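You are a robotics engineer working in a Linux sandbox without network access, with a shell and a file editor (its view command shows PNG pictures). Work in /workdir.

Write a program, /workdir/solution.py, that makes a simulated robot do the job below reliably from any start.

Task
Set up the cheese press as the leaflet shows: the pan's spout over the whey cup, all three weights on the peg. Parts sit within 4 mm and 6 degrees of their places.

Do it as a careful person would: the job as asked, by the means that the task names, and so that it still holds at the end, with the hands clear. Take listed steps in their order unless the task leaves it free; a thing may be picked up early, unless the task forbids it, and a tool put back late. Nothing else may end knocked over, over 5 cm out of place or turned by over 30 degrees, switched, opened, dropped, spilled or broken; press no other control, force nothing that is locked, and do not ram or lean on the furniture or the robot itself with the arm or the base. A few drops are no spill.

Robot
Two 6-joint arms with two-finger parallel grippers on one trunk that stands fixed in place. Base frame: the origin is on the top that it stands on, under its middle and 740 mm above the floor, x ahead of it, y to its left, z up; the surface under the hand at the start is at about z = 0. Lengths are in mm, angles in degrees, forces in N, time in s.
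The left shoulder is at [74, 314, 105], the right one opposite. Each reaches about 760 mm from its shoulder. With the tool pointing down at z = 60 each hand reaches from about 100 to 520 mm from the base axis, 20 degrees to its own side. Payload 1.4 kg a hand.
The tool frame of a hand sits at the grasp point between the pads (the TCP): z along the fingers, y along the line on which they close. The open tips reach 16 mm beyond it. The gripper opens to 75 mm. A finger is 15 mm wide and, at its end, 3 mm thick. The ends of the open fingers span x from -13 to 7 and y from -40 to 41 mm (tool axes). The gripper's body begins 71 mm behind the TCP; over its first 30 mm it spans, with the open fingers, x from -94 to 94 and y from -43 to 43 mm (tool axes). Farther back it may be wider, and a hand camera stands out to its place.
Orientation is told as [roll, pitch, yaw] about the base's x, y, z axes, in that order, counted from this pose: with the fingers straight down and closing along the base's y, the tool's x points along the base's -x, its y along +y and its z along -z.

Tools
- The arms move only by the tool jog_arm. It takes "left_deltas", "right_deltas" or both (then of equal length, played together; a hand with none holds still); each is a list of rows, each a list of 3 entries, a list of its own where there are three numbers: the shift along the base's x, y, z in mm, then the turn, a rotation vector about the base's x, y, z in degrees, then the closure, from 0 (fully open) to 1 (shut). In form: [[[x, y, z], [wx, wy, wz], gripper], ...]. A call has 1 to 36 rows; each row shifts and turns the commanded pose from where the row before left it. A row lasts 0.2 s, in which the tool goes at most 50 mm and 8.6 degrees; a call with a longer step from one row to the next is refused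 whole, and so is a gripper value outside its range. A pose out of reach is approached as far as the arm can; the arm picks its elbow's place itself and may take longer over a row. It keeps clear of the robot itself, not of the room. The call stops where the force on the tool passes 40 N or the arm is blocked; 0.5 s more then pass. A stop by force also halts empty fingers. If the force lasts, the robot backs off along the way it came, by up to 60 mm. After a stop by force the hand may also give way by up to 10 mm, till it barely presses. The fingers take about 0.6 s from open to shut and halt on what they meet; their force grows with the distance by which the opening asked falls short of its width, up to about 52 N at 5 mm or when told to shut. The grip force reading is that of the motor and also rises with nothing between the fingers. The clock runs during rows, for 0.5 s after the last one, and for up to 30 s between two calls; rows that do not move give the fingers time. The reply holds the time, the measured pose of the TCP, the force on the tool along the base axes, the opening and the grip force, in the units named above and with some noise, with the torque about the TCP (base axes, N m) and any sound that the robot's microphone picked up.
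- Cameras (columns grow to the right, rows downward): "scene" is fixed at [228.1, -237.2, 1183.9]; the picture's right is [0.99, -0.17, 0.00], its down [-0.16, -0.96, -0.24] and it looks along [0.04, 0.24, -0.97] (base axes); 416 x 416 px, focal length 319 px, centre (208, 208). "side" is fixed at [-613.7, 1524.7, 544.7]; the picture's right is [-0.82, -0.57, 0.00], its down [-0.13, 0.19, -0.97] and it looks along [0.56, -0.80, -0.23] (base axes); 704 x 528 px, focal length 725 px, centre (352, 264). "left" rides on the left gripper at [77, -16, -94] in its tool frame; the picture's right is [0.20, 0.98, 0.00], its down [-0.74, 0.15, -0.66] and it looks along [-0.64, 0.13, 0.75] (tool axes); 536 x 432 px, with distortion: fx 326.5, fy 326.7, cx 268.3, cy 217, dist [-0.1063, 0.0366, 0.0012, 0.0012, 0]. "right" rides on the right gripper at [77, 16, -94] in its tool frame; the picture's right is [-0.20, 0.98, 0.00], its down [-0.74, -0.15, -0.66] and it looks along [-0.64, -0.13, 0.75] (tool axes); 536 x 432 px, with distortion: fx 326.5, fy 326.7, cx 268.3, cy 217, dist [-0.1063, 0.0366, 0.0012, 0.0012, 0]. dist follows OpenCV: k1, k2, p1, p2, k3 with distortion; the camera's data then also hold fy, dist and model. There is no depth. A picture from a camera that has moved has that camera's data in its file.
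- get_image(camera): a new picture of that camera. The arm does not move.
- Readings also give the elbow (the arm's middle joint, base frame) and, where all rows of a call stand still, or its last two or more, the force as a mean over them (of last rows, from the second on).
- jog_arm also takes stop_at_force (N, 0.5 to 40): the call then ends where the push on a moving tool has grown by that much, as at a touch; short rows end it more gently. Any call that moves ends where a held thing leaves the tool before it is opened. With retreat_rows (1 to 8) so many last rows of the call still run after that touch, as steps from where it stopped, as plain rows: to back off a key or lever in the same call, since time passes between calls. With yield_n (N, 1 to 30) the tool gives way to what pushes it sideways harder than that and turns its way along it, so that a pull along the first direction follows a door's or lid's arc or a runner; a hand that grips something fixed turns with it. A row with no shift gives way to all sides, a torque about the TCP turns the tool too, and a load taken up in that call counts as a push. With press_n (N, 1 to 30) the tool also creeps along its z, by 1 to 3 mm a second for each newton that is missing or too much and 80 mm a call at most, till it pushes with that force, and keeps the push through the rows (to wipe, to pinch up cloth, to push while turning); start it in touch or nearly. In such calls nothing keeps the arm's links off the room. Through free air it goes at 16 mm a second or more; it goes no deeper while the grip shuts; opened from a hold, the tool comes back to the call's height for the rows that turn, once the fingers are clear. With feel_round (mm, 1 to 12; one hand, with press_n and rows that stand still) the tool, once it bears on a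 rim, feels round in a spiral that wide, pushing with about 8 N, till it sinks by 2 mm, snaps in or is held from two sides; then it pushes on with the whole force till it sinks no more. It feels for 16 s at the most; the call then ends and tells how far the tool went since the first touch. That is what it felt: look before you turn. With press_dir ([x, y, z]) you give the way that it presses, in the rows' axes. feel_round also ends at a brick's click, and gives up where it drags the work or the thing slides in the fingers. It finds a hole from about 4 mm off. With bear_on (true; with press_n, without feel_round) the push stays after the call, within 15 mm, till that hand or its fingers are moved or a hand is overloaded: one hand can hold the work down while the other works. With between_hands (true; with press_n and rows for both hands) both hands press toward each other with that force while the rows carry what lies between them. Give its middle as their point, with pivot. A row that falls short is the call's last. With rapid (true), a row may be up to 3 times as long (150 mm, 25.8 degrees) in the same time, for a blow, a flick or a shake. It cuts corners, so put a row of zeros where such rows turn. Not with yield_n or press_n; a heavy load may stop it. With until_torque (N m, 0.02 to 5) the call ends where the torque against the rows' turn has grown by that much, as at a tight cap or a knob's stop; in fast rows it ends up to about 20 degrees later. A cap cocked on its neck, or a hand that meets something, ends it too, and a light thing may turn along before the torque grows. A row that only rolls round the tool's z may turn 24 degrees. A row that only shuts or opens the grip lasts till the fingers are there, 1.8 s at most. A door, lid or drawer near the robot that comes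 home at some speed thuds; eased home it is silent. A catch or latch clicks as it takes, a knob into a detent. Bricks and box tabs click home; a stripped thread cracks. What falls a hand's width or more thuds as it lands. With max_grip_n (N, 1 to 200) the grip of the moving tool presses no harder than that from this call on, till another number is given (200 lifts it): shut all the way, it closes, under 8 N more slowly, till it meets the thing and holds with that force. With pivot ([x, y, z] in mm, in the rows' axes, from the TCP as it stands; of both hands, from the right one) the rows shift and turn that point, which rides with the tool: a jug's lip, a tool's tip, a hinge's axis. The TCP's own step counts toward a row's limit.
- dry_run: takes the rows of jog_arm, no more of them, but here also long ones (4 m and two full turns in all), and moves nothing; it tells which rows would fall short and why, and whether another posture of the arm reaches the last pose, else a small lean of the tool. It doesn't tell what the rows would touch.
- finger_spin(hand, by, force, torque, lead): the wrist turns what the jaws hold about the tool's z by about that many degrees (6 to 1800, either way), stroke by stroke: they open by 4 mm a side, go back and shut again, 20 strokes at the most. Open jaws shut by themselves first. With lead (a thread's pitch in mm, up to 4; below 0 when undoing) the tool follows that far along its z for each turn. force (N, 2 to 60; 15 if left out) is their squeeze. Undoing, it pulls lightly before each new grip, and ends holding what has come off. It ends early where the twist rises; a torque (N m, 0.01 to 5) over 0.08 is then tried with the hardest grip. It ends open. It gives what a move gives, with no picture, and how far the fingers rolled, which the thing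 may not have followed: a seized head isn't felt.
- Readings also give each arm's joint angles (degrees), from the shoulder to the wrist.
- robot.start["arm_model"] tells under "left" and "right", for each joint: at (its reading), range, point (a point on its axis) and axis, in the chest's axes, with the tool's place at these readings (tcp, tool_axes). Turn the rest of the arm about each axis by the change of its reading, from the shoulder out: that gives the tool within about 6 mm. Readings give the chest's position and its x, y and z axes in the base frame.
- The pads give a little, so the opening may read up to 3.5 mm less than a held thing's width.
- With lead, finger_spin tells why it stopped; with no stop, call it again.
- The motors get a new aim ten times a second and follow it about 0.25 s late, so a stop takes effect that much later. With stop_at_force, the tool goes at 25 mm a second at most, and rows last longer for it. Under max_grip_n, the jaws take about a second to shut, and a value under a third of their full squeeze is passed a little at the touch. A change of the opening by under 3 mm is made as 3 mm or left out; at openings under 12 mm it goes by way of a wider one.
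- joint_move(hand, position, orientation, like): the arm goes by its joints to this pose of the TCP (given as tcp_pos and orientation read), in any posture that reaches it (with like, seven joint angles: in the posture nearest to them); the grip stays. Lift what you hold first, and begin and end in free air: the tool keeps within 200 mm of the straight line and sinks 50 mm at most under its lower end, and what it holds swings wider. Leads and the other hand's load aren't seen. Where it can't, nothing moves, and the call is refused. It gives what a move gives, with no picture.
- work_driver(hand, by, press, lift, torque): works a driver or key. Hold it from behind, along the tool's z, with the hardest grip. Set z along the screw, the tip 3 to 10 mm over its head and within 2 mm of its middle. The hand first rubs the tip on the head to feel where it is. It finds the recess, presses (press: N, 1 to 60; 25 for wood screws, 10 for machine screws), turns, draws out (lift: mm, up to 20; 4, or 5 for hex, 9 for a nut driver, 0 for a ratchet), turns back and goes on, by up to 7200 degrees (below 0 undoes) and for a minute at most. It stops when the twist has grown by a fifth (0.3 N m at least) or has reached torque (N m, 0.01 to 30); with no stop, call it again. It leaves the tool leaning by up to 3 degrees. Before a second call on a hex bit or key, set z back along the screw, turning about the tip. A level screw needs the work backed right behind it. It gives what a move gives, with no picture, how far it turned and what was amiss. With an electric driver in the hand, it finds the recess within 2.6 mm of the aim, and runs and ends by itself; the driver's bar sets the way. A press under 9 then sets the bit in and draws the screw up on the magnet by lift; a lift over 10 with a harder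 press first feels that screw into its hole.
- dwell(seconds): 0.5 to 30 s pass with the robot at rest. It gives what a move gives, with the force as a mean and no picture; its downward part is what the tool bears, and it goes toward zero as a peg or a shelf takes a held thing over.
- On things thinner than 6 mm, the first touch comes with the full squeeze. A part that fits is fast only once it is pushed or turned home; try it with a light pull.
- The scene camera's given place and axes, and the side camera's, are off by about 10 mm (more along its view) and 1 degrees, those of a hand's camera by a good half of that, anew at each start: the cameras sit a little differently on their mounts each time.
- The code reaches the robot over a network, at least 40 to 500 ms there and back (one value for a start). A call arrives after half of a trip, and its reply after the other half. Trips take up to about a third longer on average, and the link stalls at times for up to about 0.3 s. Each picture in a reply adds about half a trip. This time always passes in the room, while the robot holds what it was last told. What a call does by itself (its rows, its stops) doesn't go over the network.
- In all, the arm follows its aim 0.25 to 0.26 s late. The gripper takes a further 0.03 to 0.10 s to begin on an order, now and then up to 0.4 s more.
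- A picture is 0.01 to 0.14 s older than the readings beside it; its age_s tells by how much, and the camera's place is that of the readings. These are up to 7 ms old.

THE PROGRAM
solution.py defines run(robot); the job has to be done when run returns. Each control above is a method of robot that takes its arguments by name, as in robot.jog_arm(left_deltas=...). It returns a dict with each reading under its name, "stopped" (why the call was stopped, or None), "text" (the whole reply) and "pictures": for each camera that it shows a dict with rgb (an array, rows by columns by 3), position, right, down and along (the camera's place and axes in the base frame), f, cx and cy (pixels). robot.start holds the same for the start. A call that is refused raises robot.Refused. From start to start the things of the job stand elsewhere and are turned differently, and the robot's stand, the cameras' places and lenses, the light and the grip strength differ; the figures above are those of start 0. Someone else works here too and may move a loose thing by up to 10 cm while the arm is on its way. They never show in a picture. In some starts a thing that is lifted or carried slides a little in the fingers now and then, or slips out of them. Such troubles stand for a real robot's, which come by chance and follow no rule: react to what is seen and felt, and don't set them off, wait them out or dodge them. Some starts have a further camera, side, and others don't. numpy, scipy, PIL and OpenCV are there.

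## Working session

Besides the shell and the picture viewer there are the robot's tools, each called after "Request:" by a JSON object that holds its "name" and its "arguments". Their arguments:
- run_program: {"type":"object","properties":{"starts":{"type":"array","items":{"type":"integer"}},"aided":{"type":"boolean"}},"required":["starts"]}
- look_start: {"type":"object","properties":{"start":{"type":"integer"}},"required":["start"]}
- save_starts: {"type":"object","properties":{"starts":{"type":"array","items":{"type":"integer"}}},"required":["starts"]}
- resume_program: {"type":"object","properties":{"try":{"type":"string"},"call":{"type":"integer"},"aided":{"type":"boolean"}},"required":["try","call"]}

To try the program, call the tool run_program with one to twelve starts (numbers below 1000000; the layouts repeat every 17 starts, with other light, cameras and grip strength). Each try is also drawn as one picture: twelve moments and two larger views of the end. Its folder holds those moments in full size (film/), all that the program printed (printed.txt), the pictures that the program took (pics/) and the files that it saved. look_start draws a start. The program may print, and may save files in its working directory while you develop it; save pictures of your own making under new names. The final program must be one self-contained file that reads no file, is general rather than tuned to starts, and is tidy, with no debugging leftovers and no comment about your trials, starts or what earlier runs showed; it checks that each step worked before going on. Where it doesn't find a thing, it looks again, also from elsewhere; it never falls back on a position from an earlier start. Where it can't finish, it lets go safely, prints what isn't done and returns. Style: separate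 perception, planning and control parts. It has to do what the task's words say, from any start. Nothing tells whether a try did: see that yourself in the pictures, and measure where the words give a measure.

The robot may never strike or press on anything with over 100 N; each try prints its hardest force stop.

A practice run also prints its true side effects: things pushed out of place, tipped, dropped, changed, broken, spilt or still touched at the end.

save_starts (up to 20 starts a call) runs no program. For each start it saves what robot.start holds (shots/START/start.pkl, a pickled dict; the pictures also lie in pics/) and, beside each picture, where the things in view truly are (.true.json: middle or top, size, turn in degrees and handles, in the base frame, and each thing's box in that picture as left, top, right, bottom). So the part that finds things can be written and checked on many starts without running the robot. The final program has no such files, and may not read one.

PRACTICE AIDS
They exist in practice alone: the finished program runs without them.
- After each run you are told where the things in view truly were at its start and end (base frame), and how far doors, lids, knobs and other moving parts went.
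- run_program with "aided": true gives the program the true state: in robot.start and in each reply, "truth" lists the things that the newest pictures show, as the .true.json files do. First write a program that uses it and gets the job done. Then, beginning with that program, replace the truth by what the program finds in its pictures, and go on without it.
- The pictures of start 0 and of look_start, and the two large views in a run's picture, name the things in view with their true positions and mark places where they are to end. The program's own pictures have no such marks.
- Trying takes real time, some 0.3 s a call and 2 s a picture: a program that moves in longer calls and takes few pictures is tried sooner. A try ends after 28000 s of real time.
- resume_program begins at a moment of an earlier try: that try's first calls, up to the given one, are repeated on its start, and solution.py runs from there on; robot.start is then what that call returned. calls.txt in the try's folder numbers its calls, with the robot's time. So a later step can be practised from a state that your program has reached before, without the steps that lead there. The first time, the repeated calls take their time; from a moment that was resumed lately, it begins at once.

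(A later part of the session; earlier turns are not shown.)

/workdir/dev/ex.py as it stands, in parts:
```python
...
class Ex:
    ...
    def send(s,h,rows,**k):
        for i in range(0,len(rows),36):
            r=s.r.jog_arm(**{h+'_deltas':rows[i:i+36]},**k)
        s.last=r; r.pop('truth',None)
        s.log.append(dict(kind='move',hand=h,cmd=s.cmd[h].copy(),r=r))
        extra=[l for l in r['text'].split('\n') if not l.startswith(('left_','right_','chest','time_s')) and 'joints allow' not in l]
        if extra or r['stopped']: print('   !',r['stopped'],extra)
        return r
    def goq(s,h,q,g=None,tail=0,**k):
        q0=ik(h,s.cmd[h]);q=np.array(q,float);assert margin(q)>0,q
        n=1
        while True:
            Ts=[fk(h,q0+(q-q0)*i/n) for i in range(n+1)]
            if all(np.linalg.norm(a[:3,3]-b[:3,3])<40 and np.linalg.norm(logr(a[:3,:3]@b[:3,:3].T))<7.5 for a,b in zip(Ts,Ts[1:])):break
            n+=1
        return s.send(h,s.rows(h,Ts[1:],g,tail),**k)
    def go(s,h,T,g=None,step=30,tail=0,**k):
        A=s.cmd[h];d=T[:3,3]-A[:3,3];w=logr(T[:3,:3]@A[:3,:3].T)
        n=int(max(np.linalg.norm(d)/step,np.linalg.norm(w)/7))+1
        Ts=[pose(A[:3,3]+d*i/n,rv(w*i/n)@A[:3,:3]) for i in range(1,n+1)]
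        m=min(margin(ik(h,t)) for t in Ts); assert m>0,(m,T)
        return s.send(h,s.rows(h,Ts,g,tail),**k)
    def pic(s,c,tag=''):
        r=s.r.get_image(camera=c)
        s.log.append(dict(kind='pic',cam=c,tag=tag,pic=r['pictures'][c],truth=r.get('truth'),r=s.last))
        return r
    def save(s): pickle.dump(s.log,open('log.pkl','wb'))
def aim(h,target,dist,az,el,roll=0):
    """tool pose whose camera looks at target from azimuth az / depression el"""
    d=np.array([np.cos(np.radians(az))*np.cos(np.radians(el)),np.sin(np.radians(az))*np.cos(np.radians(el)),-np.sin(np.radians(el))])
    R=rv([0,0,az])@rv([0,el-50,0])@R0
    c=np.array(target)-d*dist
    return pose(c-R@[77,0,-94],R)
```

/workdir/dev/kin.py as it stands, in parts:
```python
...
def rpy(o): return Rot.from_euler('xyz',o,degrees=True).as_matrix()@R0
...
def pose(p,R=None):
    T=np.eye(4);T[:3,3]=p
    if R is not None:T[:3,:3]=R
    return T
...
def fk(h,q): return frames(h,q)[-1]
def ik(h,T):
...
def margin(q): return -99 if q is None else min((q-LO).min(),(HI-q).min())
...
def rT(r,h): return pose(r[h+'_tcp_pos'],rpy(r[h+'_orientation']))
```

Request:
{"name": "run_program", "arguments": {"starts": [0,1,6], "aided": true}}

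```text
start 0: the program ran to its end; ended at 111 s after 60 calls; force stops 0; side effects: none; picture: runs/005_start0/film.png
truly, at the start (base frame, mm): cheese press base middle [297.0, 138.0, 27.0], turned -8.0 degrees; guide post middle [504.0, 553.0, 101.0], turned -90.0 degrees; guide post middle [504.0, 498.0, 101.0], turned -90.0 degrees; guide post middle [504.0, 443.0, 101.0], turned -90.0 degrees; guide post middle [504.0, 388.0, 101.0], turned -90.0 degrees; whey cup middle [231.0, -482.0, 28.0], turned -23.0 degrees; drip pan middle [267.0, -210.0, 18.0], turned -114.0 degrees; filled cheese mould middle [429.0, -242.0, 48.0], turned -159.0 degrees; round follower middle [430.0, -395.0, 27.0], turned -90.0 degrees; pusher block middle [322.0, -391.0, 31.0], turned 161.0 degrees; pressing plate middle [325.0, 479.0, 61.0], turned -91.0 degrees; iron weight middle [226.0, 312.0, 18.0], turned 40.0 degrees; iron weight middle [313.0, 291.0, 21.0], turned -180.0 degrees; iron weight middle [469.0, 316.0, 21.0], turned -90.0 degrees; right press board middle [345.0, -365.0, 4.0], turned -90.0 degrees; left press board middle [389.0, 427.0, 17.0], turned -90.0 degrees
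truly, at the end (base frame, mm): cheese press base middle [297.0, 138.0, 27.0], turned -8.0 degrees; guide post middle [504.0, 553.0, 101.0], turned -90.0 degrees; guide post middle [504.0, 498.0, 101.0], turned -90.0 degrees; guide post middle [504.0, 443.0, 101.0], turned -90.0 degrees; guide post middle [504.0, 388.0, 101.0], turned -90.0 degrees; whey cup middle [231.0, -482.0, 28.0], turned -23.0 degrees; drip pan middle [267.0, -210.0, 18.0], turned -114.0 degrees; filled cheese mould middle [429.0, -242.0, 48.0], turned -159.0 degrees; round follower middle [430.0, -395.0, 27.0], turned -90.0 degrees; pusher block middle [322.0, -391.0, 31.0], turned 161.0 degrees; pressing plate middle [325.0, 479.0, 61.0], turned -91.0 degrees; iron weight middle [226.0, 312.0, 18.0], turned 40.0 degrees; iron weight middle [313.0, 291.0, 21.0], turned -180.0 degrees; iron weight middle [469.0, 316.0, 21.0], turned -90.0 degrees; right press board middle [345.0, -365.0, 4.0], turned -90.0 degrees; left press board middle [389.0, 427.0, 17.0], turned -90.0 degrees
left [  7.88 -19.36 102.09  82.34  57.58  14.91]
left [ 10.48 -36.78 123.86  68.92  75.25  82.51]
left [ 36.93 -33.18 120.88  71.87  94.17  73.23]
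left [ 36.59 -24.05 103.96  80.47  89.76   3.96]
left [ -7.6  -22.41 114.54  83.6   49.13  10.15]
left [ 27.69 -16.67 103.81  71.94  88.37  73.89]
left [ 11.36 -29.84 111.01  76.82  78.66 -77.49]
left [ 52.48 -29.06 114.62  72.41 105.28  54.42]
left [  8.55 -35.79 118.82  83.07  55.03  95.06]
left [ 29.01 -31.83 119.97  65.78  96.65 -72.76]
left [ 47.46 -20.31 105.09  83.78 109.78 -63.32]
left [ -7.41 -26.2  123.81  64.14  44.38 107.07]
left [-11.85  10.4   99.08  82.55  41.02  84.76]
left [ -3.31   0.02 108.2   73.36  41.7   39.91]
left [ 33.39 -16.56 110.67  67.7   92.96  81.43]
left [  8.2  -32.92 113.6   82.68  76.3  -73.45]
right [ 36.98  31.18  54.74  80.75  48.87 -65.85]
right [64.73 11.79 79.74 71.09 97.94 11.41]
right [42.17 39.05 47.07 82.17 55.3  97.22]
right [55.62 21.77 72.52 57.17 73.81 46.73]
right [41.79 33.58 65.79 69.22 41.63 96.47]
right [37.95  6.62 92.28 58.95 57.3  56.24]
right [42.84 14.66 86.43 68.06 49.38 36.9 ]
right [36.64 18.84 92.23 49.34 37.61 60.25]
right [51.33 16.95 80.88 62.19 61.47 88.24]
right [60.46 35.04 42.72 80.91 87.43 73.5 ]

start 1: the program ran to its end; ended at 104 s after 60 calls; force stops 0; side effects: none; picture: runs/005_start1/film.png
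truly, at the start (base frame, mm): cheese press base middle [395.0, 76.0, 27.0], turned -97.0 degrees; guide post middle [505.0, 550.0, 101.0], turned -90.0 degrees; guide post middle [505.0, 495.0, 101.0], turned -90.0 degrees; guide post middle [505.0, 440.0, 101.0], turned -90.0 degrees; guide post middle [505.0, 385.0, 101.0], turned -90.0 degrees; whey cup middle [210.0, -462.0, 28.0], turned -7.0 degrees; drip pan middle [248.0, -215.0, 18.0], turned -56.0 degrees; filled cheese mould middle [420.0, -280.0, 48.0], turned -90.0 degrees; round follower middle [430.0, -395.0, 27.0], turned -90.0 degrees; pusher block middle [440.0, -530.0, 28.0], turned -143.0 degrees; pressing plate middle [303.0, 447.0, 61.0], turned 3.0 degrees; iron weight middle [290.0, 313.0, 21.0], turned -90.0 degrees; iron weight middle [380.0, 313.0, 21.0], turned -90.0 degrees; iron weight middle [470.0, 313.0, 21.0], turned -90.0 degrees; right press board middle [345.0, -365.0, 4.0], turned -90.0 degrees; left press board middle [390.0, 425.0, 17.0], turned -90.0 degrees
truly, at the end (base frame, mm): cheese press base middle [395.0, 76.0, 27.0], turned -97.0 degrees; guide post middle [505.0, 550.0, 101.0], turned -90.0 degrees; guide post middle [505.0, 495.0, 101.0], turned -90.0 degrees; guide post middle [505.0, 440.0, 101.0], turned -90.0 degrees; guide post middle [505.0, 385.0, 101.0], turned -90.0 degrees; whey cup middle [210.0, -462.0, 28.0], turned -7.0 degrees; drip pan middle [248.0, -215.0, 18.0], turned -56.0 degrees; filled cheese mould middle [420.0, -280.0, 48.0], turned -90.0 degrees; round follower middle [430.0, -395.0, 27.0], turned -90.0 degrees; pusher block middle [440.0, -530.0, 28.0], turned -143.0 degrees; pressing plate middle [303.0, 447.0, 61.0], turned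 3.0 degrees; iron weight middle [290.0, 313.0, 21.0], turned -90.0 degrees; iron weight middle [380.0, 313.0, 21.0], turned -90.0 degrees; iron weight middle [470.0, 313.0, 21.0], turned -90.0 degrees; left press board middle [390.0, 425.0, 17.0], turned -90.0 degrees; right press board middle [345.0, -365.0, 4.0], turned -90.0 degrees
left [ 39.29 -16.59 112.39  53.12  91.31  55.67]
left [ 46.96  -1.39  99.42  65.45 117.3   16.19]
left [  74.34  -24.7   128.41   39.11  139.02 -100.8 ]
left [ 69.82  10.44  95.86  63.32 135.88 -48.64]
left [ 73.62  23.53  82.2   82.16 133.74 -58.15]
left [ 72.88   3.48 104.52  59.27 147.59 -35.21]
left [ 37.02   3.33  90.23  59.83  91.88 -34.2 ]
left [ 45.1  -14.52 101.52  62.33 106.28 -85.65]
left [ 16.36 -25.36 121.02  41.67  76.65 -53.6 ]
left [ 62.02   0.47  94.98  74.59 128.24  14.91]
left [  34.96  -15.17  114.37   44.82  102.9  -101.28]
left [11.07 -3.86 97.08 61.73 68.17 84.98]
left [ 52.     7.67  76.78  79.73 101.05  24.4 ]
left [ 12.38 -13.8  100.71  61.82  65.22  59.2 ]
left [  44.8     6.79   75.44   81.85  104.09 -105.34]
left [ 40.71   1.89  95.62  62.06 110.29  12.34]
right [ 70.76  18.43  71.94  70.07 129.34  -5.74]
right [ 62.54  10.39  81.47  65.15 115.32  -7.26]
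right [ 69.05   6.19  94.71  48.91 131.32 -36.8 ]
right [ 75.81  26.55  65.43  71.22 129.75  12.92]
right [50.13 36.52 42.19 83.79 95.09 13.49]
right [ 58.9   11.68  86.24  55.33 117.9  -47.1 ]
right [30.38 14.57 77.05 66.41 51.99  8.17]
right [ 65.88  27.7   51.12  79.52 115.1  108.7 ]
right [45.98 23.96 68.25 66.19 76.26 68.59]
right [ 60.18   6.97  88.44  46.74 102.46  96.35]

start 6: the program ran to its end; ended at 120 s after 60 calls; force stops 0; side effects: none; picture: runs/005_start6/film.png
truly, at the start (base frame, mm): cheese press base middle [246.0, 127.0, 27.0], turned -172.0 degrees; guide post middle [500.0, 552.0, 101.0], turned -89.0 degrees; guide post middle [501.0, 497.0, 101.0], turned -89.0 degrees; guide post middle [502.0, 442.0, 101.0], turned -89.0 degrees; guide post middle [502.0, 387.0, 101.0], turned -89.0 degrees; whey cup middle [325.0, -268.0, 28.0], turned -14.0 degrees; drip pan middle [186.0, -210.0, 17.0], turned 97.0 degrees; filled cheese mould middle [294.0, -400.0, 48.0], turned -95.0 degrees; round follower middle [428.0, -405.0, 27.0], turned -90.0 degrees; pusher block middle [431.0, -488.0, 31.0], turned 83.0 degrees; pressing plate middle [307.0, 466.0, 61.0], turned 95.0 degrees; iron weight middle [257.0, 295.0, 21.0], turned -63.0 degrees; iron weight middle [356.0, 303.0, 21.0], turned -1.0 degrees; iron weight middle [441.0, 295.0, 21.0], turned -66.0 degrees; right press board middle [343.0, -375.0, 4.0], turned -90.0 degrees; left press board middle [387.0, 426.0, 17.0], turned -89.0 degrees
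truly, at the end (base frame, mm): cheese press base middle [246.0, 127.0, 27.0], turned -172.0 degrees; guide post middle [500.0, 552.0, 101.0], turned -89.0 degrees; guide post middle [501.0, 497.0, 101.0], turned -89.0 degrees; guide post middle [502.0, 442.0, 101.0], turned -89.0 degrees; guide post middle [502.0, 387.0, 101.0], turned -89.0 degrees; whey cup middle [325.0, -268.0, 28.0], turned -14.0 degrees; drip pan middle [186.0, -210.0, 17.0], turned 97.0 degrees; filled cheese mould middle [294.0, -400.0, 48.0], turned -95.0 degrees; round follower middle [428.0, -405.0, 27.0], turned -90.0 degrees; pusher block middle [431.0, -488.0, 31.0], turned 83.0 degrees; pressing plate middle [307.0, 466.0, 61.0], turned 95.0 degrees; iron weight middle [257.0, 295.0, 21.0], turned -63.0 degrees; iron weight middle [356.0, 303.0, 21.0], turned -1.0 degrees; iron weight middle [441.0, 295.0, 21.0], turned -66.0 degrees; left press board middle [387.0, 426.0, 17.0], turned -89.0 degrees; right press board middle [343.0, -375.0, 4.0], turned -90.0 degrees
left [ 36.93 -33.18 120.88  71.87  94.17  73.23]
left [ 36.59 -24.05 103.96  80.47  89.76   3.96]
left [ -7.6  -22.41 114.54  83.6   49.13  10.15]
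left [ 31.19 -25.4  106.28  80.12  69.01 100.56]
left [ 11.36 -29.84 111.01  76.82  78.66 -77.49]
left [ -0.47 -24.45 126.57  75.4   44.32 106.49]
left [ 52.48 -29.06 114.62  72.41 105.28  54.42]
left [  8.55 -35.79 118.82  83.07  55.03  95.06]
left [ 47.46 -20.31 105.09  83.78 109.78 -63.32]
left [ 65.03 -14.42 109.77  72.71 112.67 -84.45]
left [  8.92 -38.4  118.19  79.23  55.15  94.09]
left [  8.2  -32.92 113.6   82.68  76.3  -73.45]
left [ 28.74 -38.25 121.06  75.96  85.72 -96.08]
left [ 28.92 -27.99 109.07  84.91  80.08  73.31]
left [ 33.14 -19.41 115.82  80.54  81.57  79.83]
left [-10.25 -16.45 113.71  83.67  52.26  19.41]
right [ 36.7    3.5   90.68  64.82  49.09 -98.96]
right [43.47 10.64 91.15 67.22 46.69 14.12]
right [39.53 24.98 64.33 72.72 44.05 78.15]
right [ 47.65  17.35  66.57  84.54  70.9  -10.06]
right [48.47 12.25 94.92 49.73 48.83 64.98]
right [41.79 33.58 65.79 69.22 41.63 96.47]
right [42.84 14.66 86.43 68.06 49.38 36.9 ]
right [36.64 18.84 92.23 49.34 37.61 60.25]
right [51.33 16.95 80.88 62.19 61.47 88.24]
right [58.01 18.16 72.73 73.18 72.89 89.7 ]
```

```bash
cd /workdir; ls runs; cat $(ls -d runs/* | tail -3|head -1)/printed.txt
```

```text
002_start1
003_start0
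004_start0
005_start0
005_start1
005_start6
left [  7.88 -19.36 102.09  82.34  57.58  14.91]
left [ 10.48 -36.78 123.86  68.92  75.25  82.51]
left [ 36.93 -33.18 120.88  71.87  94.17  73.23]
left [ 36.59 -24.05 103.96  80.47  89.76   3.96]
left [ -7.6  -22.41 114.54  83.6   49.13  10.15]
left [ 27.69 -16.67 103.81  71.94  88.37  73.89]
left [ 11.36 -29.84 111.01  76.82  78.66 -77.49]
left [ 52.48 -29.06 114.62  72.41 105.28  54.42]
left [  8.55 -35.79 118.82  83.07  55.03  95.06]
left [ 29.01 -31.83 119.97  65.78  96.65 -72.76]
left [ 47.46 -20.31 105.09  83.78 109.78 -63.32]
left [ -7.41 -26.2  123.81  64.14  44.38 107.07]
left [-11.85  10.4   99.08  82.55  41.02  84.76]
left [ -3.31   0.02 108.2   73.36  41.7   39.91]
left [ 33.39 -16.56 110.67  67.7   92.96  81.43]
left [  8.2  -32.92 113.6   82.68  76.3  -73.45]
right [ 36.98  31.18  54.74  80.75  48.87 -65.85]
right [64.73 11.79 79.74 71.09 97.94 11.41]
right [42.17 39.05 47.07 82.17 55.3  97.22]
right [55.62 21.77 72.52 57.17 73.81 46.73]
right [41.79 33.58 65.79 69.22 41.63 96.47]
right [37.95  6.62 92.28 58.95 57.3  56.24]
right [42.84 14.66 86.43 68.06 49.38 36.9 ]
right [36.64 18.84 92.23 49.34 37.61 60.25]
right [51.33 16.95 80.88 62.19 61.47 88.24]
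right [60.46 35.04 42.72 80.91 87.43 73.5 ]
```

```bash
cd /workdir; ls -l --time-style=full-iso runs/005*/log.pkl runs/005*/solution.py | cut -c30-; cat > dev/mont.py <<'EOF'
import sys,cv2,numpy as np
def mont(ims,cols,out,scale=1):
    ims=[cv2.resize(i,None,fx=scale,fy=scale,interpolation=cv2.INTER_CUBIC if scale>1 else cv2.INTER_AREA) if scale!=1 else i for i in ims]
    H=max(i.shape[0] for i in ims);W=max(i.shape[1] for i in ims)
    rows=(len(ims)+cols-1)//cols;M=np.zeros((H*rows,W*cols,3),np.uint8)
    for k,i in enumerate(ims):M[k//cols*H:k//cols*H+i.shape[0],k%cols*W:k%cols*W+i.shape[1]]=i
    cv2.imwrite(out,M)
if __name__=='__main__':
    ims=[]
    for f in sys.argv[4:]:
        i=cv2.imread(f);cv2.putText(i,f.split('/')[-1][:-4],(4,14),0,.5,(0,255,255),1);ims.append(i)
    mont(ims,int(sys.argv[2]),sys.argv[1],float(sys.argv[3]))
EOF
python3 dev/mont.py tmp/a.png 3 1 $(ls runs/005_start0/pics/0[0-5]?_left.png | sed -n '2,7p')
```

```text
4093 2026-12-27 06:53:50.439300343 +0000 runs/005_start0/log.pkl
1514 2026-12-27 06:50:41.114720575 +0000 runs/005_start0/solution.py
4108 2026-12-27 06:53:37.487300924 +0000 runs/005_start1/log.pkl
1514 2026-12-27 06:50:40.493601675 +0000 runs/005_start1/solution.py
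4098 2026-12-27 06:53:57.431300029 +0000 runs/005_start6/log.pkl
1514 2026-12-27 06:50:40.272768484 +0000 runs/005_start6/solution.py
```

View /workdir/tmp/a.png

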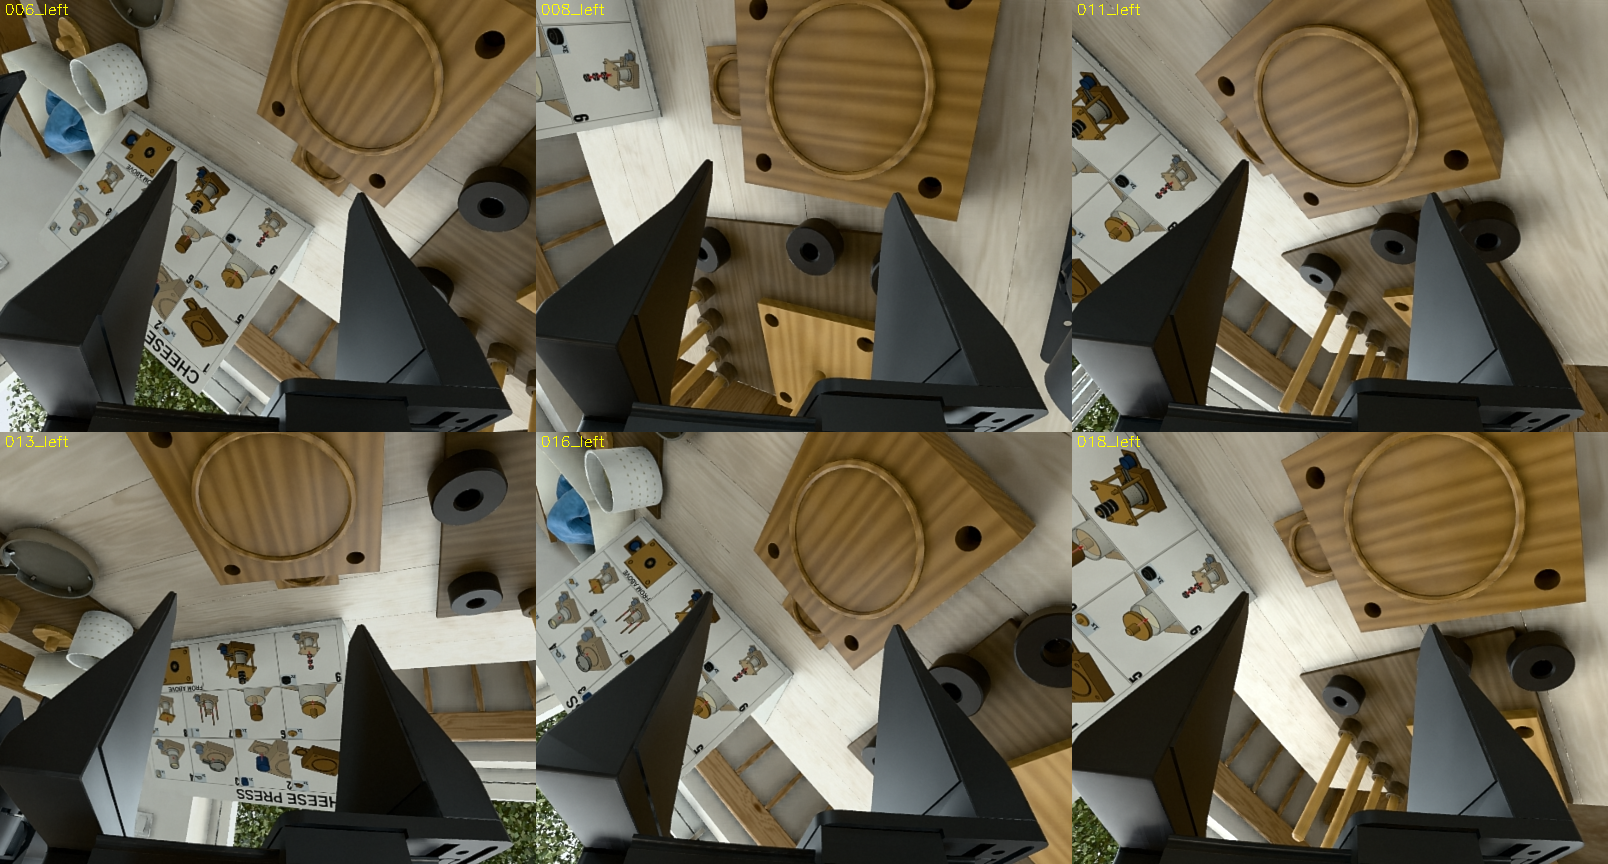

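```bash
cd /workdir; python3 - <<'EOF'
import sys,pickle;sys.path.insert(0,'dev')
from kin import *
from mont import *
np.set_printoptions(precision=3,suppress=True)
ims=[]
for i in range(12):
    d=pickle.load(open(f'shots/{i}/start.pkl','rb'))
    p=d['pictures']['right']
    C=pose(p['position'],np.array([p['right'],p['down'],p['along']]).T)
    M=np.linalg.inv(rT(d,'right'))@C
    if i<2: print(M, p['fy'],p['cx'],p['cy'],p['dist'])
    im=p['rgb'][...,::-1].copy()
    for y in(-37.5,37.5):
      for x in (-3,3,0):
        P=(np.linalg.inv(M)@[x,y,16,1])[:3]
        uv=cv2.projectPoints(P[None],np.zeros(3),np.zeros(3),np.array([[p['f'],0,p['cx']],[0,p['fy'],p['cy']],[0,0,1]]),p['dist'])[0].ravel()
        cv2.circle(im,tuple(int(u) for u in uv),2,(0,0,255),-1)
    ims.append(im)
p=d['pictures']['left']
print(np.linalg.inv(rT(d,'left'))@pose(p['position'],np.array([p['right'],p['down'],p['along']]).T))
mont(ims,4,'tmp/a.png',.8)
EOF
```

```text
[[ -0.202  -0.738  -0.644  77.387]
 [  0.979  -0.152  -0.134  15.956]
 [  0.001  -0.658   0.753 -94.302]
 [  0.      0.      0.      1.   ]] 326.7 268.3 217.0 [-0.106  0.037  0.001  0.001  0.   ]
[[ -0.202  -0.739  -0.643  77.394]
 [  0.979  -0.152  -0.134  16.088]
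 [  0.001  -0.657   0.754 -94.237]
 [  0.      0.      0.      1.   ]] 326.7 268.3 217.0 [-0.106  0.037  0.001  0.001  0.   ]
[[  0.202  -0.739  -0.643  77.207]
 [  0.979   0.152   0.132 -16.049]
 [  0.     -0.656   0.755 -93.439]
 [  0.      0.      0.      1.   ]]
```

View /workdir/tmp/a.png

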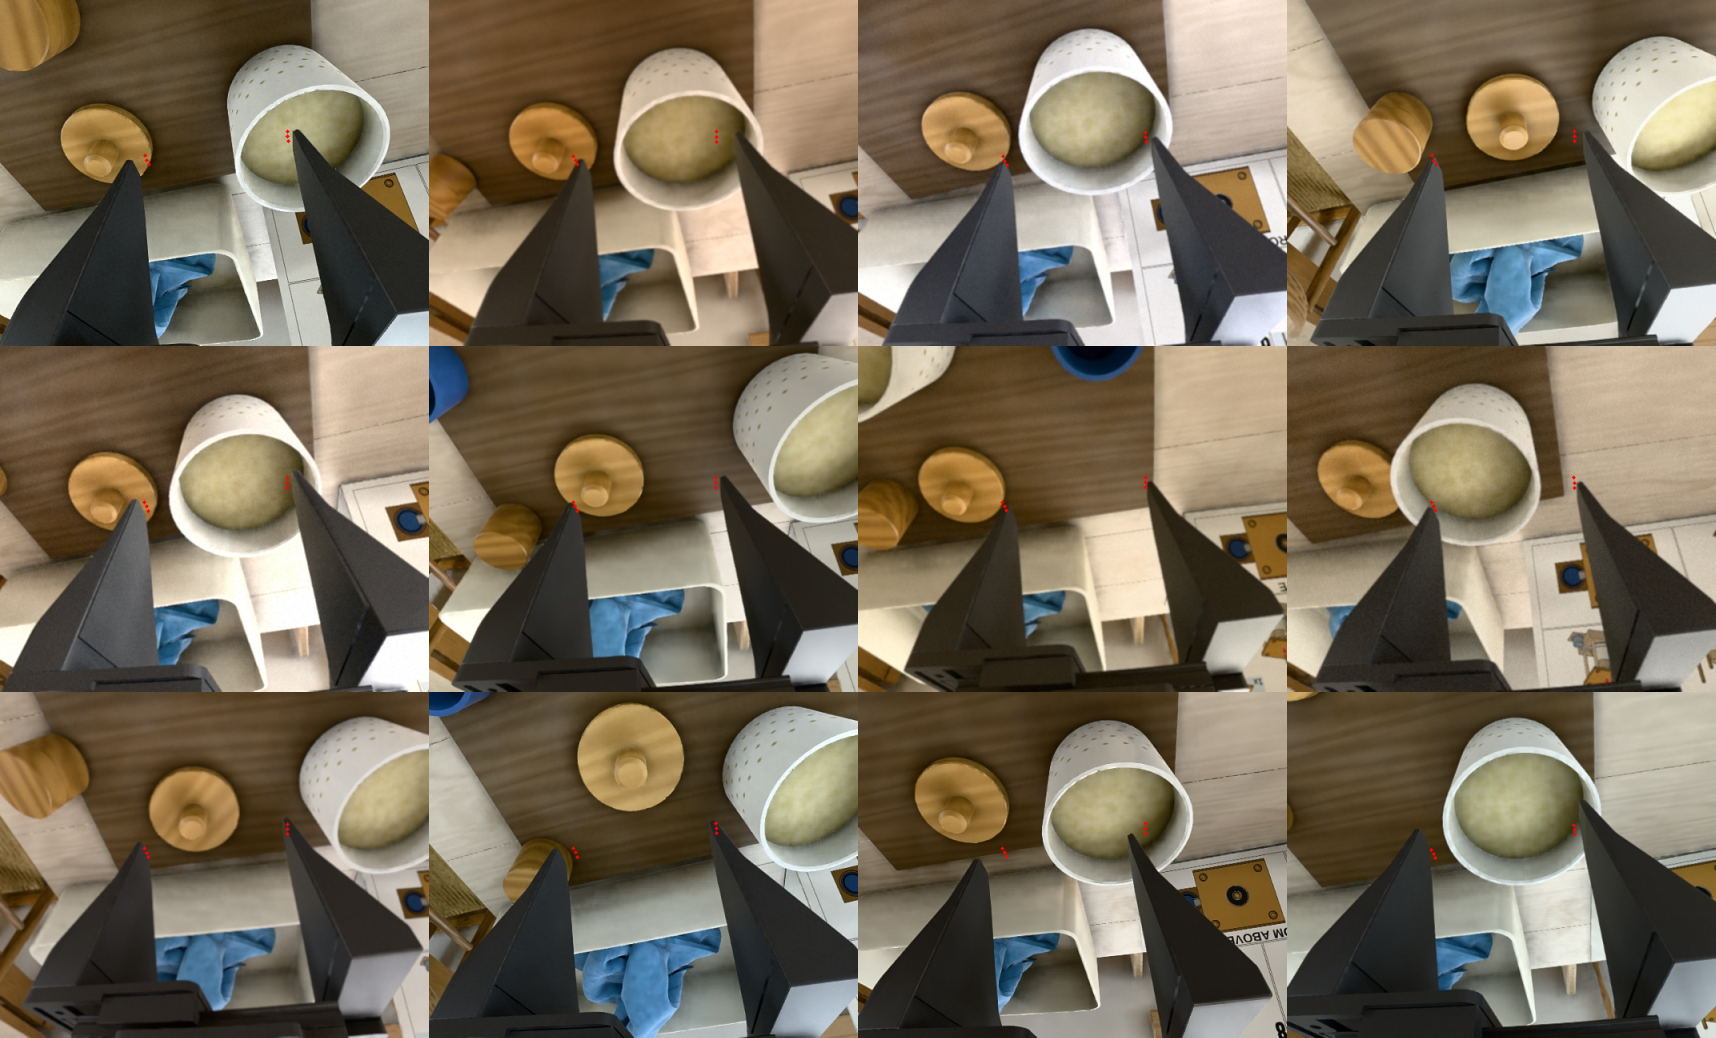

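```bash
cd /workdir; cat > solution.py <<'EOF'
import sys; sys.path.insert(0,'/workdir/dev')
from ex import *
def best(h,target,dist,els,zmin,azs=range(-90,91,10)):
    out=[]
    for el in els:
        for az in azs:
            T=aim(h,target,dist,az,el);m=margin(ik(h,T))
            if m>2 and T[2,3]>zmin: out.append((min(m,8)-abs(ik(h,T)[5])*.02-els.index(el),T))
    return max(out,key=lambda o:o[0])[1]
def run(robot):
    e=Ex(robot)
    tr=robot.get_image(camera='scene')['truth']
    def at(n,i=0): return np.array([t for t in tr if t['name']==n][i]['centre'])
    e.go('left',pose([260,480,180],rpy([0,-10,10])))
    e.go('right',pose([380,-300,180],rpy([0,-10,0])))
    for n,d,zm in(('round follower',170,70),('pusher block',170,75),('whey cup',170,75),('drip pan',200,60),('filled cheese mould',190,110)):
        for els in([50,45,40],[30,35]):
            try:T=best('right',at(n),d,els,zm)
            except ValueError: print('no view',n,els);continue
            U=T.copy();U[2,3]=max(T[2,3],135)
            try:
                e.go('right',U);e.go('right',T,tail=2);e.pic('right',n);e.go('right',U)
            except AssertionError: print('skip',n)
    e.go('right',pose([230,-100,150],rpy([0,0,40])))
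    e.go('right',pose([230,-100,60],rpy([0,15,40])),tail=2)
    for g in(0,.25,.5,.75,1):
        e.send('right',e.rows('right',[],g,tail=5));e.pic('right','fingers')
    e.go('right',pose([230,-100,170],rpy([0,0,40])),g=0)
    e.goq('left',[60,-20,115,50,90,0])
    e.go('left',aim('left',[250,-100,250],330,-68,5),tail=2)
    q=ik('right',e.cmd['right'])
    for a in(-110,-65,-20,25,70,115):
        q[5]=a;e.goq('right',q,tail=2);e.pic('left','gripper')
    e.save()
EOF
python3 - <<'EOF'
import sys; sys.path.insert(0,'/workdir/dev')
from ex import *
T=aim('left',[250,-100,250],330,-68,5);print(T[:3,3],ik('left',T),fk('left',[60,-20,115,50,90,0])[:3,3])
print(ik('right',pose([230,-100,170],rpy([0,0,40]))),ik('right',pose([230,-100,60],rpy([0,15,40]))))
EOF
```

```text
[172.15  92.7  266.74] [ 57.9  -30.57 101.72  64.3   82.88  -7.18] [200.35  56.9  169.36]
[48.25  8.21 85.51 86.29 90.    8.25] [47.27 22.99 96.24 75.65 88.12  7.02]
```

Request:
{"name": "run_program", "arguments": {"starts": [4], "aided": true}}

```text
start 4: the program ran to its end; ended at 44 s after 38 calls; force stops 0; side effects: none; picture: runs/006_start4/film.png
truly, at the start (base frame, mm): cheese press base middle [363.0, 83.0, 27.0], turned -95.0 degrees; guide post middle [482.0, 548.0, 101.0], turned -87.0 degrees; guide post middle [485.0, 493.0, 101.0], turned -87.0 degrees; guide post middle [488.0, 438.0, 101.0], turned -87.0 degrees; guide post middle [490.0, 383.0, 101.0], turned -87.0 degrees; whey cup middle [255.0, -470.0, 28.0], turned -90.0 degrees; drip pan middle [237.0, -329.0, 18.0], turned 84.0 degrees; filled cheese mould middle [420.0, -280.0, 48.0], turned -90.0 degrees; round follower middle [430.0, -395.0, 27.0], turned -90.0 degrees; pusher block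 middle [377.0, -512.0, 31.0], turned 82.0 degrees; pressing plate middle [344.0, 465.0, 61.0], turned 12.0 degrees; iron weight middle [279.0, 301.0, 21.0], turned -87.0 degrees; iron weight middle [359.0, 320.0, 21.0], turned 87.0 degrees; iron weight middle [459.0, 309.0, 21.0], turned -87.0 degrees; right press board middle [345.0, -365.0, 4.0], turned -90.0 degrees; left press board middle [373.0, 417.0, 17.0], turned -87.0 degrees
truly, at the end (base frame, mm): cheese press base middle [363.0, 83.0, 27.0], turned -95.0 degrees; guide post middle [482.0, 548.0, 101.0], turned -87.0 degrees; guide post middle [485.0, 493.0, 101.0], turned -87.0 degrees; guide post middle [488.0, 438.0, 101.0], turned -87.0 degrees; guide post middle [490.0, 383.0, 101.0], turned -87.0 degrees; whey cup middle [255.0, -470.0, 28.0], turned -90.0 degrees; drip pan middle [237.0, -329.0, 18.0], turned 84.0 degrees; filled cheese mould middle [420.0, -280.0, 48.0], turned -90.0 degrees; round follower middle [430.0, -395.0, 27.0], turned -90.0 degrees; pusher block middle [377.0, -512.0, 31.0], turned 82.0 degrees; pressing plate middle [344.0, 465.0, 61.0], turned 12.0 degrees; iron weight middle [279.0, 301.0, 21.0], turned -87.0 degrees; iron weight middle [359.0, 320.0, 21.0], turned 87.0 degrees; iron weight middle [459.0, 309.0, 21.0], turned -87.0 degrees; right press board middle [345.0, -365.0, 4.0], turned -90.0 degrees; cheese press leaflet middle [584.0, 15.0, 133.0], turned -92.0 degrees
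no view round follower [50, 45, 40]
no view round follower [30, 35]
no view pusher block [50, 45, 40]
no view pusher block [30, 35]
no view whey cup [50, 45, 40]
no view whey cup [30, 35]
   ! None ["right hand out of reach, approached as far as the arm can: row 2 (row 2: the arm would meet the robot's body; short by 23.0 mm and 0.0 degrees)"]
no view filled cheese mould [50, 45, 40]
no view filled cheese mould [30, 35]
   ! None ['right hand out of reach, approached as far as the arm can: row 6 (row 6: joint 4 at its end (1 is at the shoulder); short by 28.0 mm and 7.0 degrees)']
   ! None ['right hand out of reach, approached as far as the arm can: row 3 (row 3: joint 4 at its end (1 is at the shoulder); short by 5.0 mm and 0.0 degrees)']
   ! None ['right hand out of reach, approached as far as the arm can: row 6 (row 6: joint 4 at its end (1 is at the shoulder); short by 4.0 mm and 3.0 degrees)']
   ! None ['right hand out of reach, approached as far as the arm can: row 3 (row 3: joint 4 at its end (1 is at the shoulder); short by 6.0 mm and 6.0 degrees)']
   ! None ['right hand out of reach, approached as far as the arm can: row 4 (row 4: joint 4 at its end (1 is at the shoulder); short by 5.0 mm and 6.0 degrees)']
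```

```bash
cd /workdir; ls runs/006_start4/pics/*.png | xargs -n1 basename | tr '\n' ' '; python3 dev/mont.py tmp/a.png 3 1 $(ls runs/006_start4/pics/*_left.png | tail -6); python3 dev/mont.py tmp/b.png 3 1 $(ls runs/006_start4/pics/*_right.png | tail -6)
```

```text
000_left.png 000_right.png 000_scene.png 000_side.png 001_scene.png 007_right.png 011_right.png 017_right.png 020_right.png 022_right.png 024_right.png 027_right.png 033_left.png 036_left.png 038_left.png 040_left.png 043_left.png 045_left.png 
```

View /workdir/tmp/a.png

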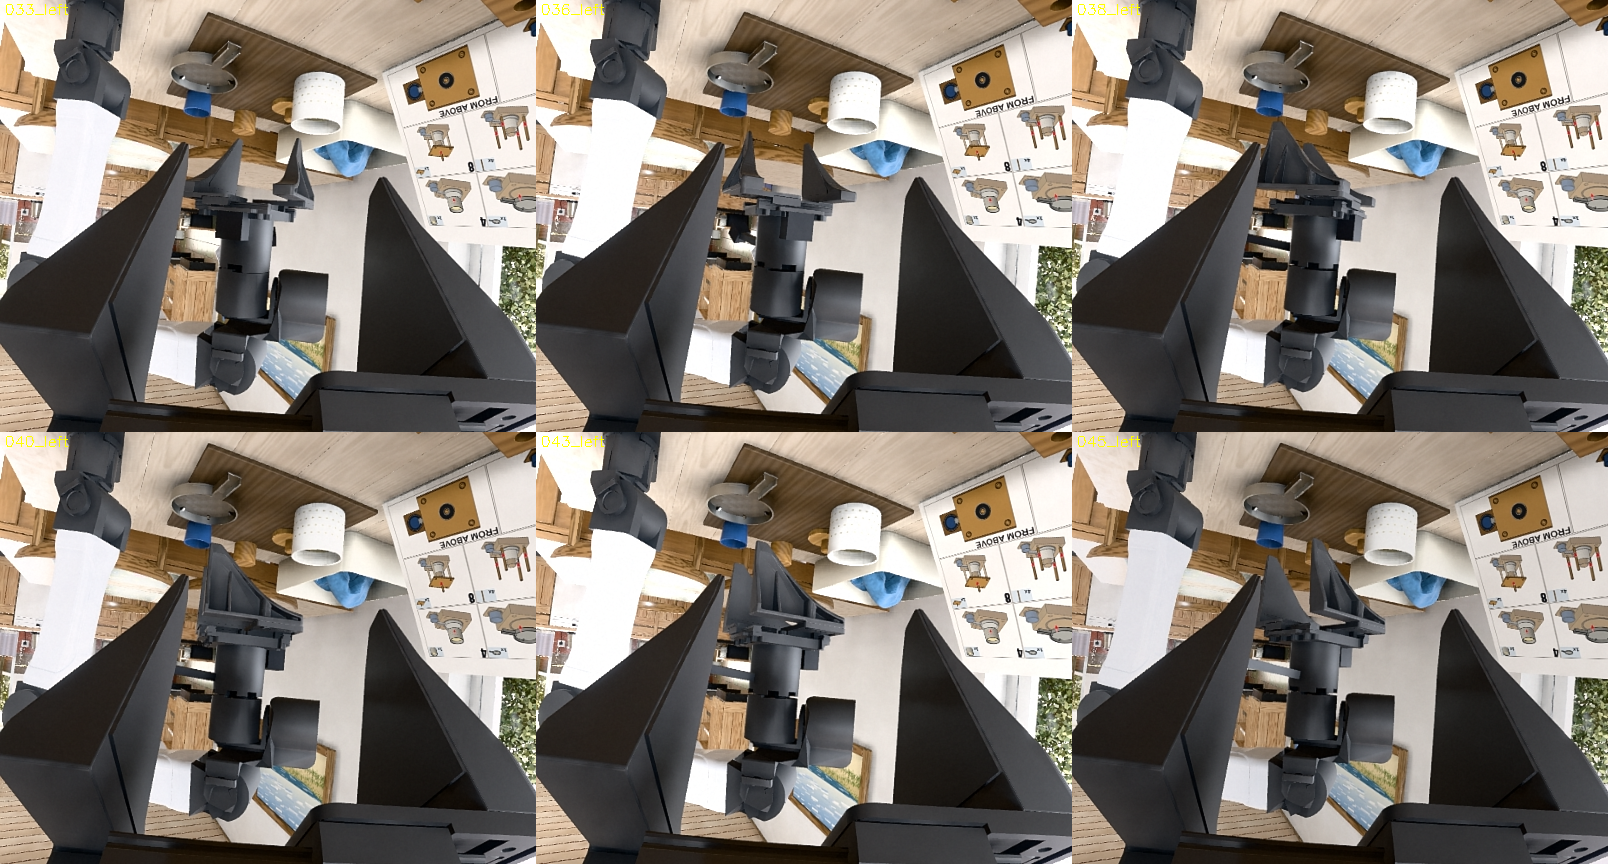

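View /workdir/tmp/b.png

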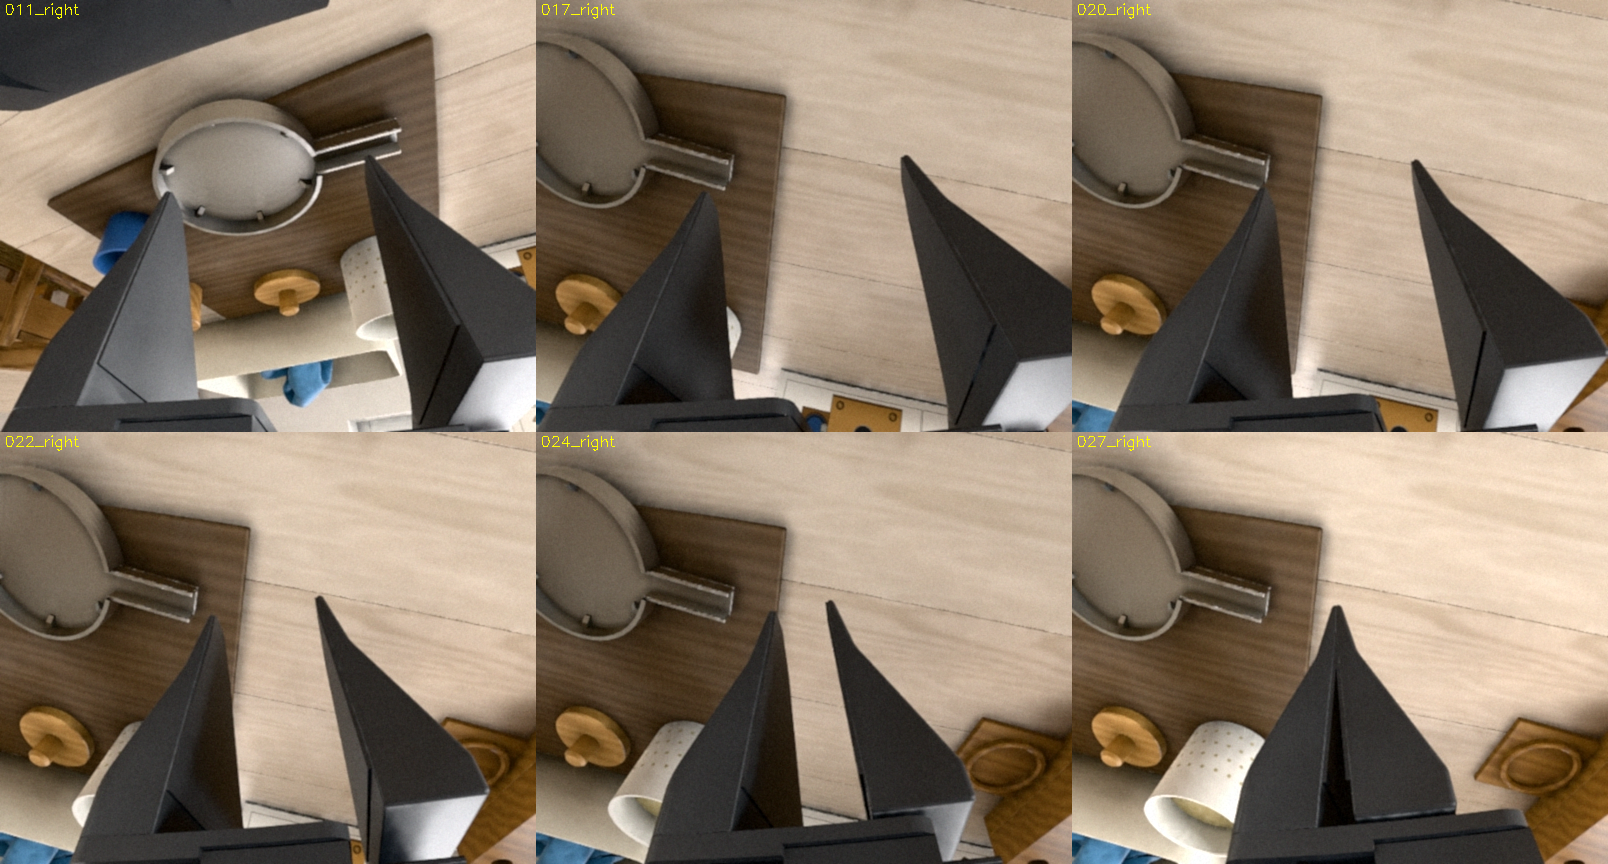

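```bash
cd /workdir; python3 - <<'EOF'
import sys,pickle,cv2;sys.path.insert(0,'dev')
from mont import *
import numpy as np
ims=[]
for n in('033','036','038','040','043','045'):
    i=cv2.imread(f'runs/006_start4/pics/{n}_left.png')[100:400,160:360][::-1,::-1]
    ims.append((255*(i/255.)**.55).astype(np.uint8))
mont(ims,3,'tmp/a.png',2.6)
ims=[]
for n in('017','027'):
    i=cv2.imread(f'runs/006_start4/pics/{n}_right.png')[130:]
    ims.append((255*(i/255.)**.55).astype(np.uint8))
mont(ims,1,'tmp/b.png',2.5)
EOF
```

```text
(no output)
```

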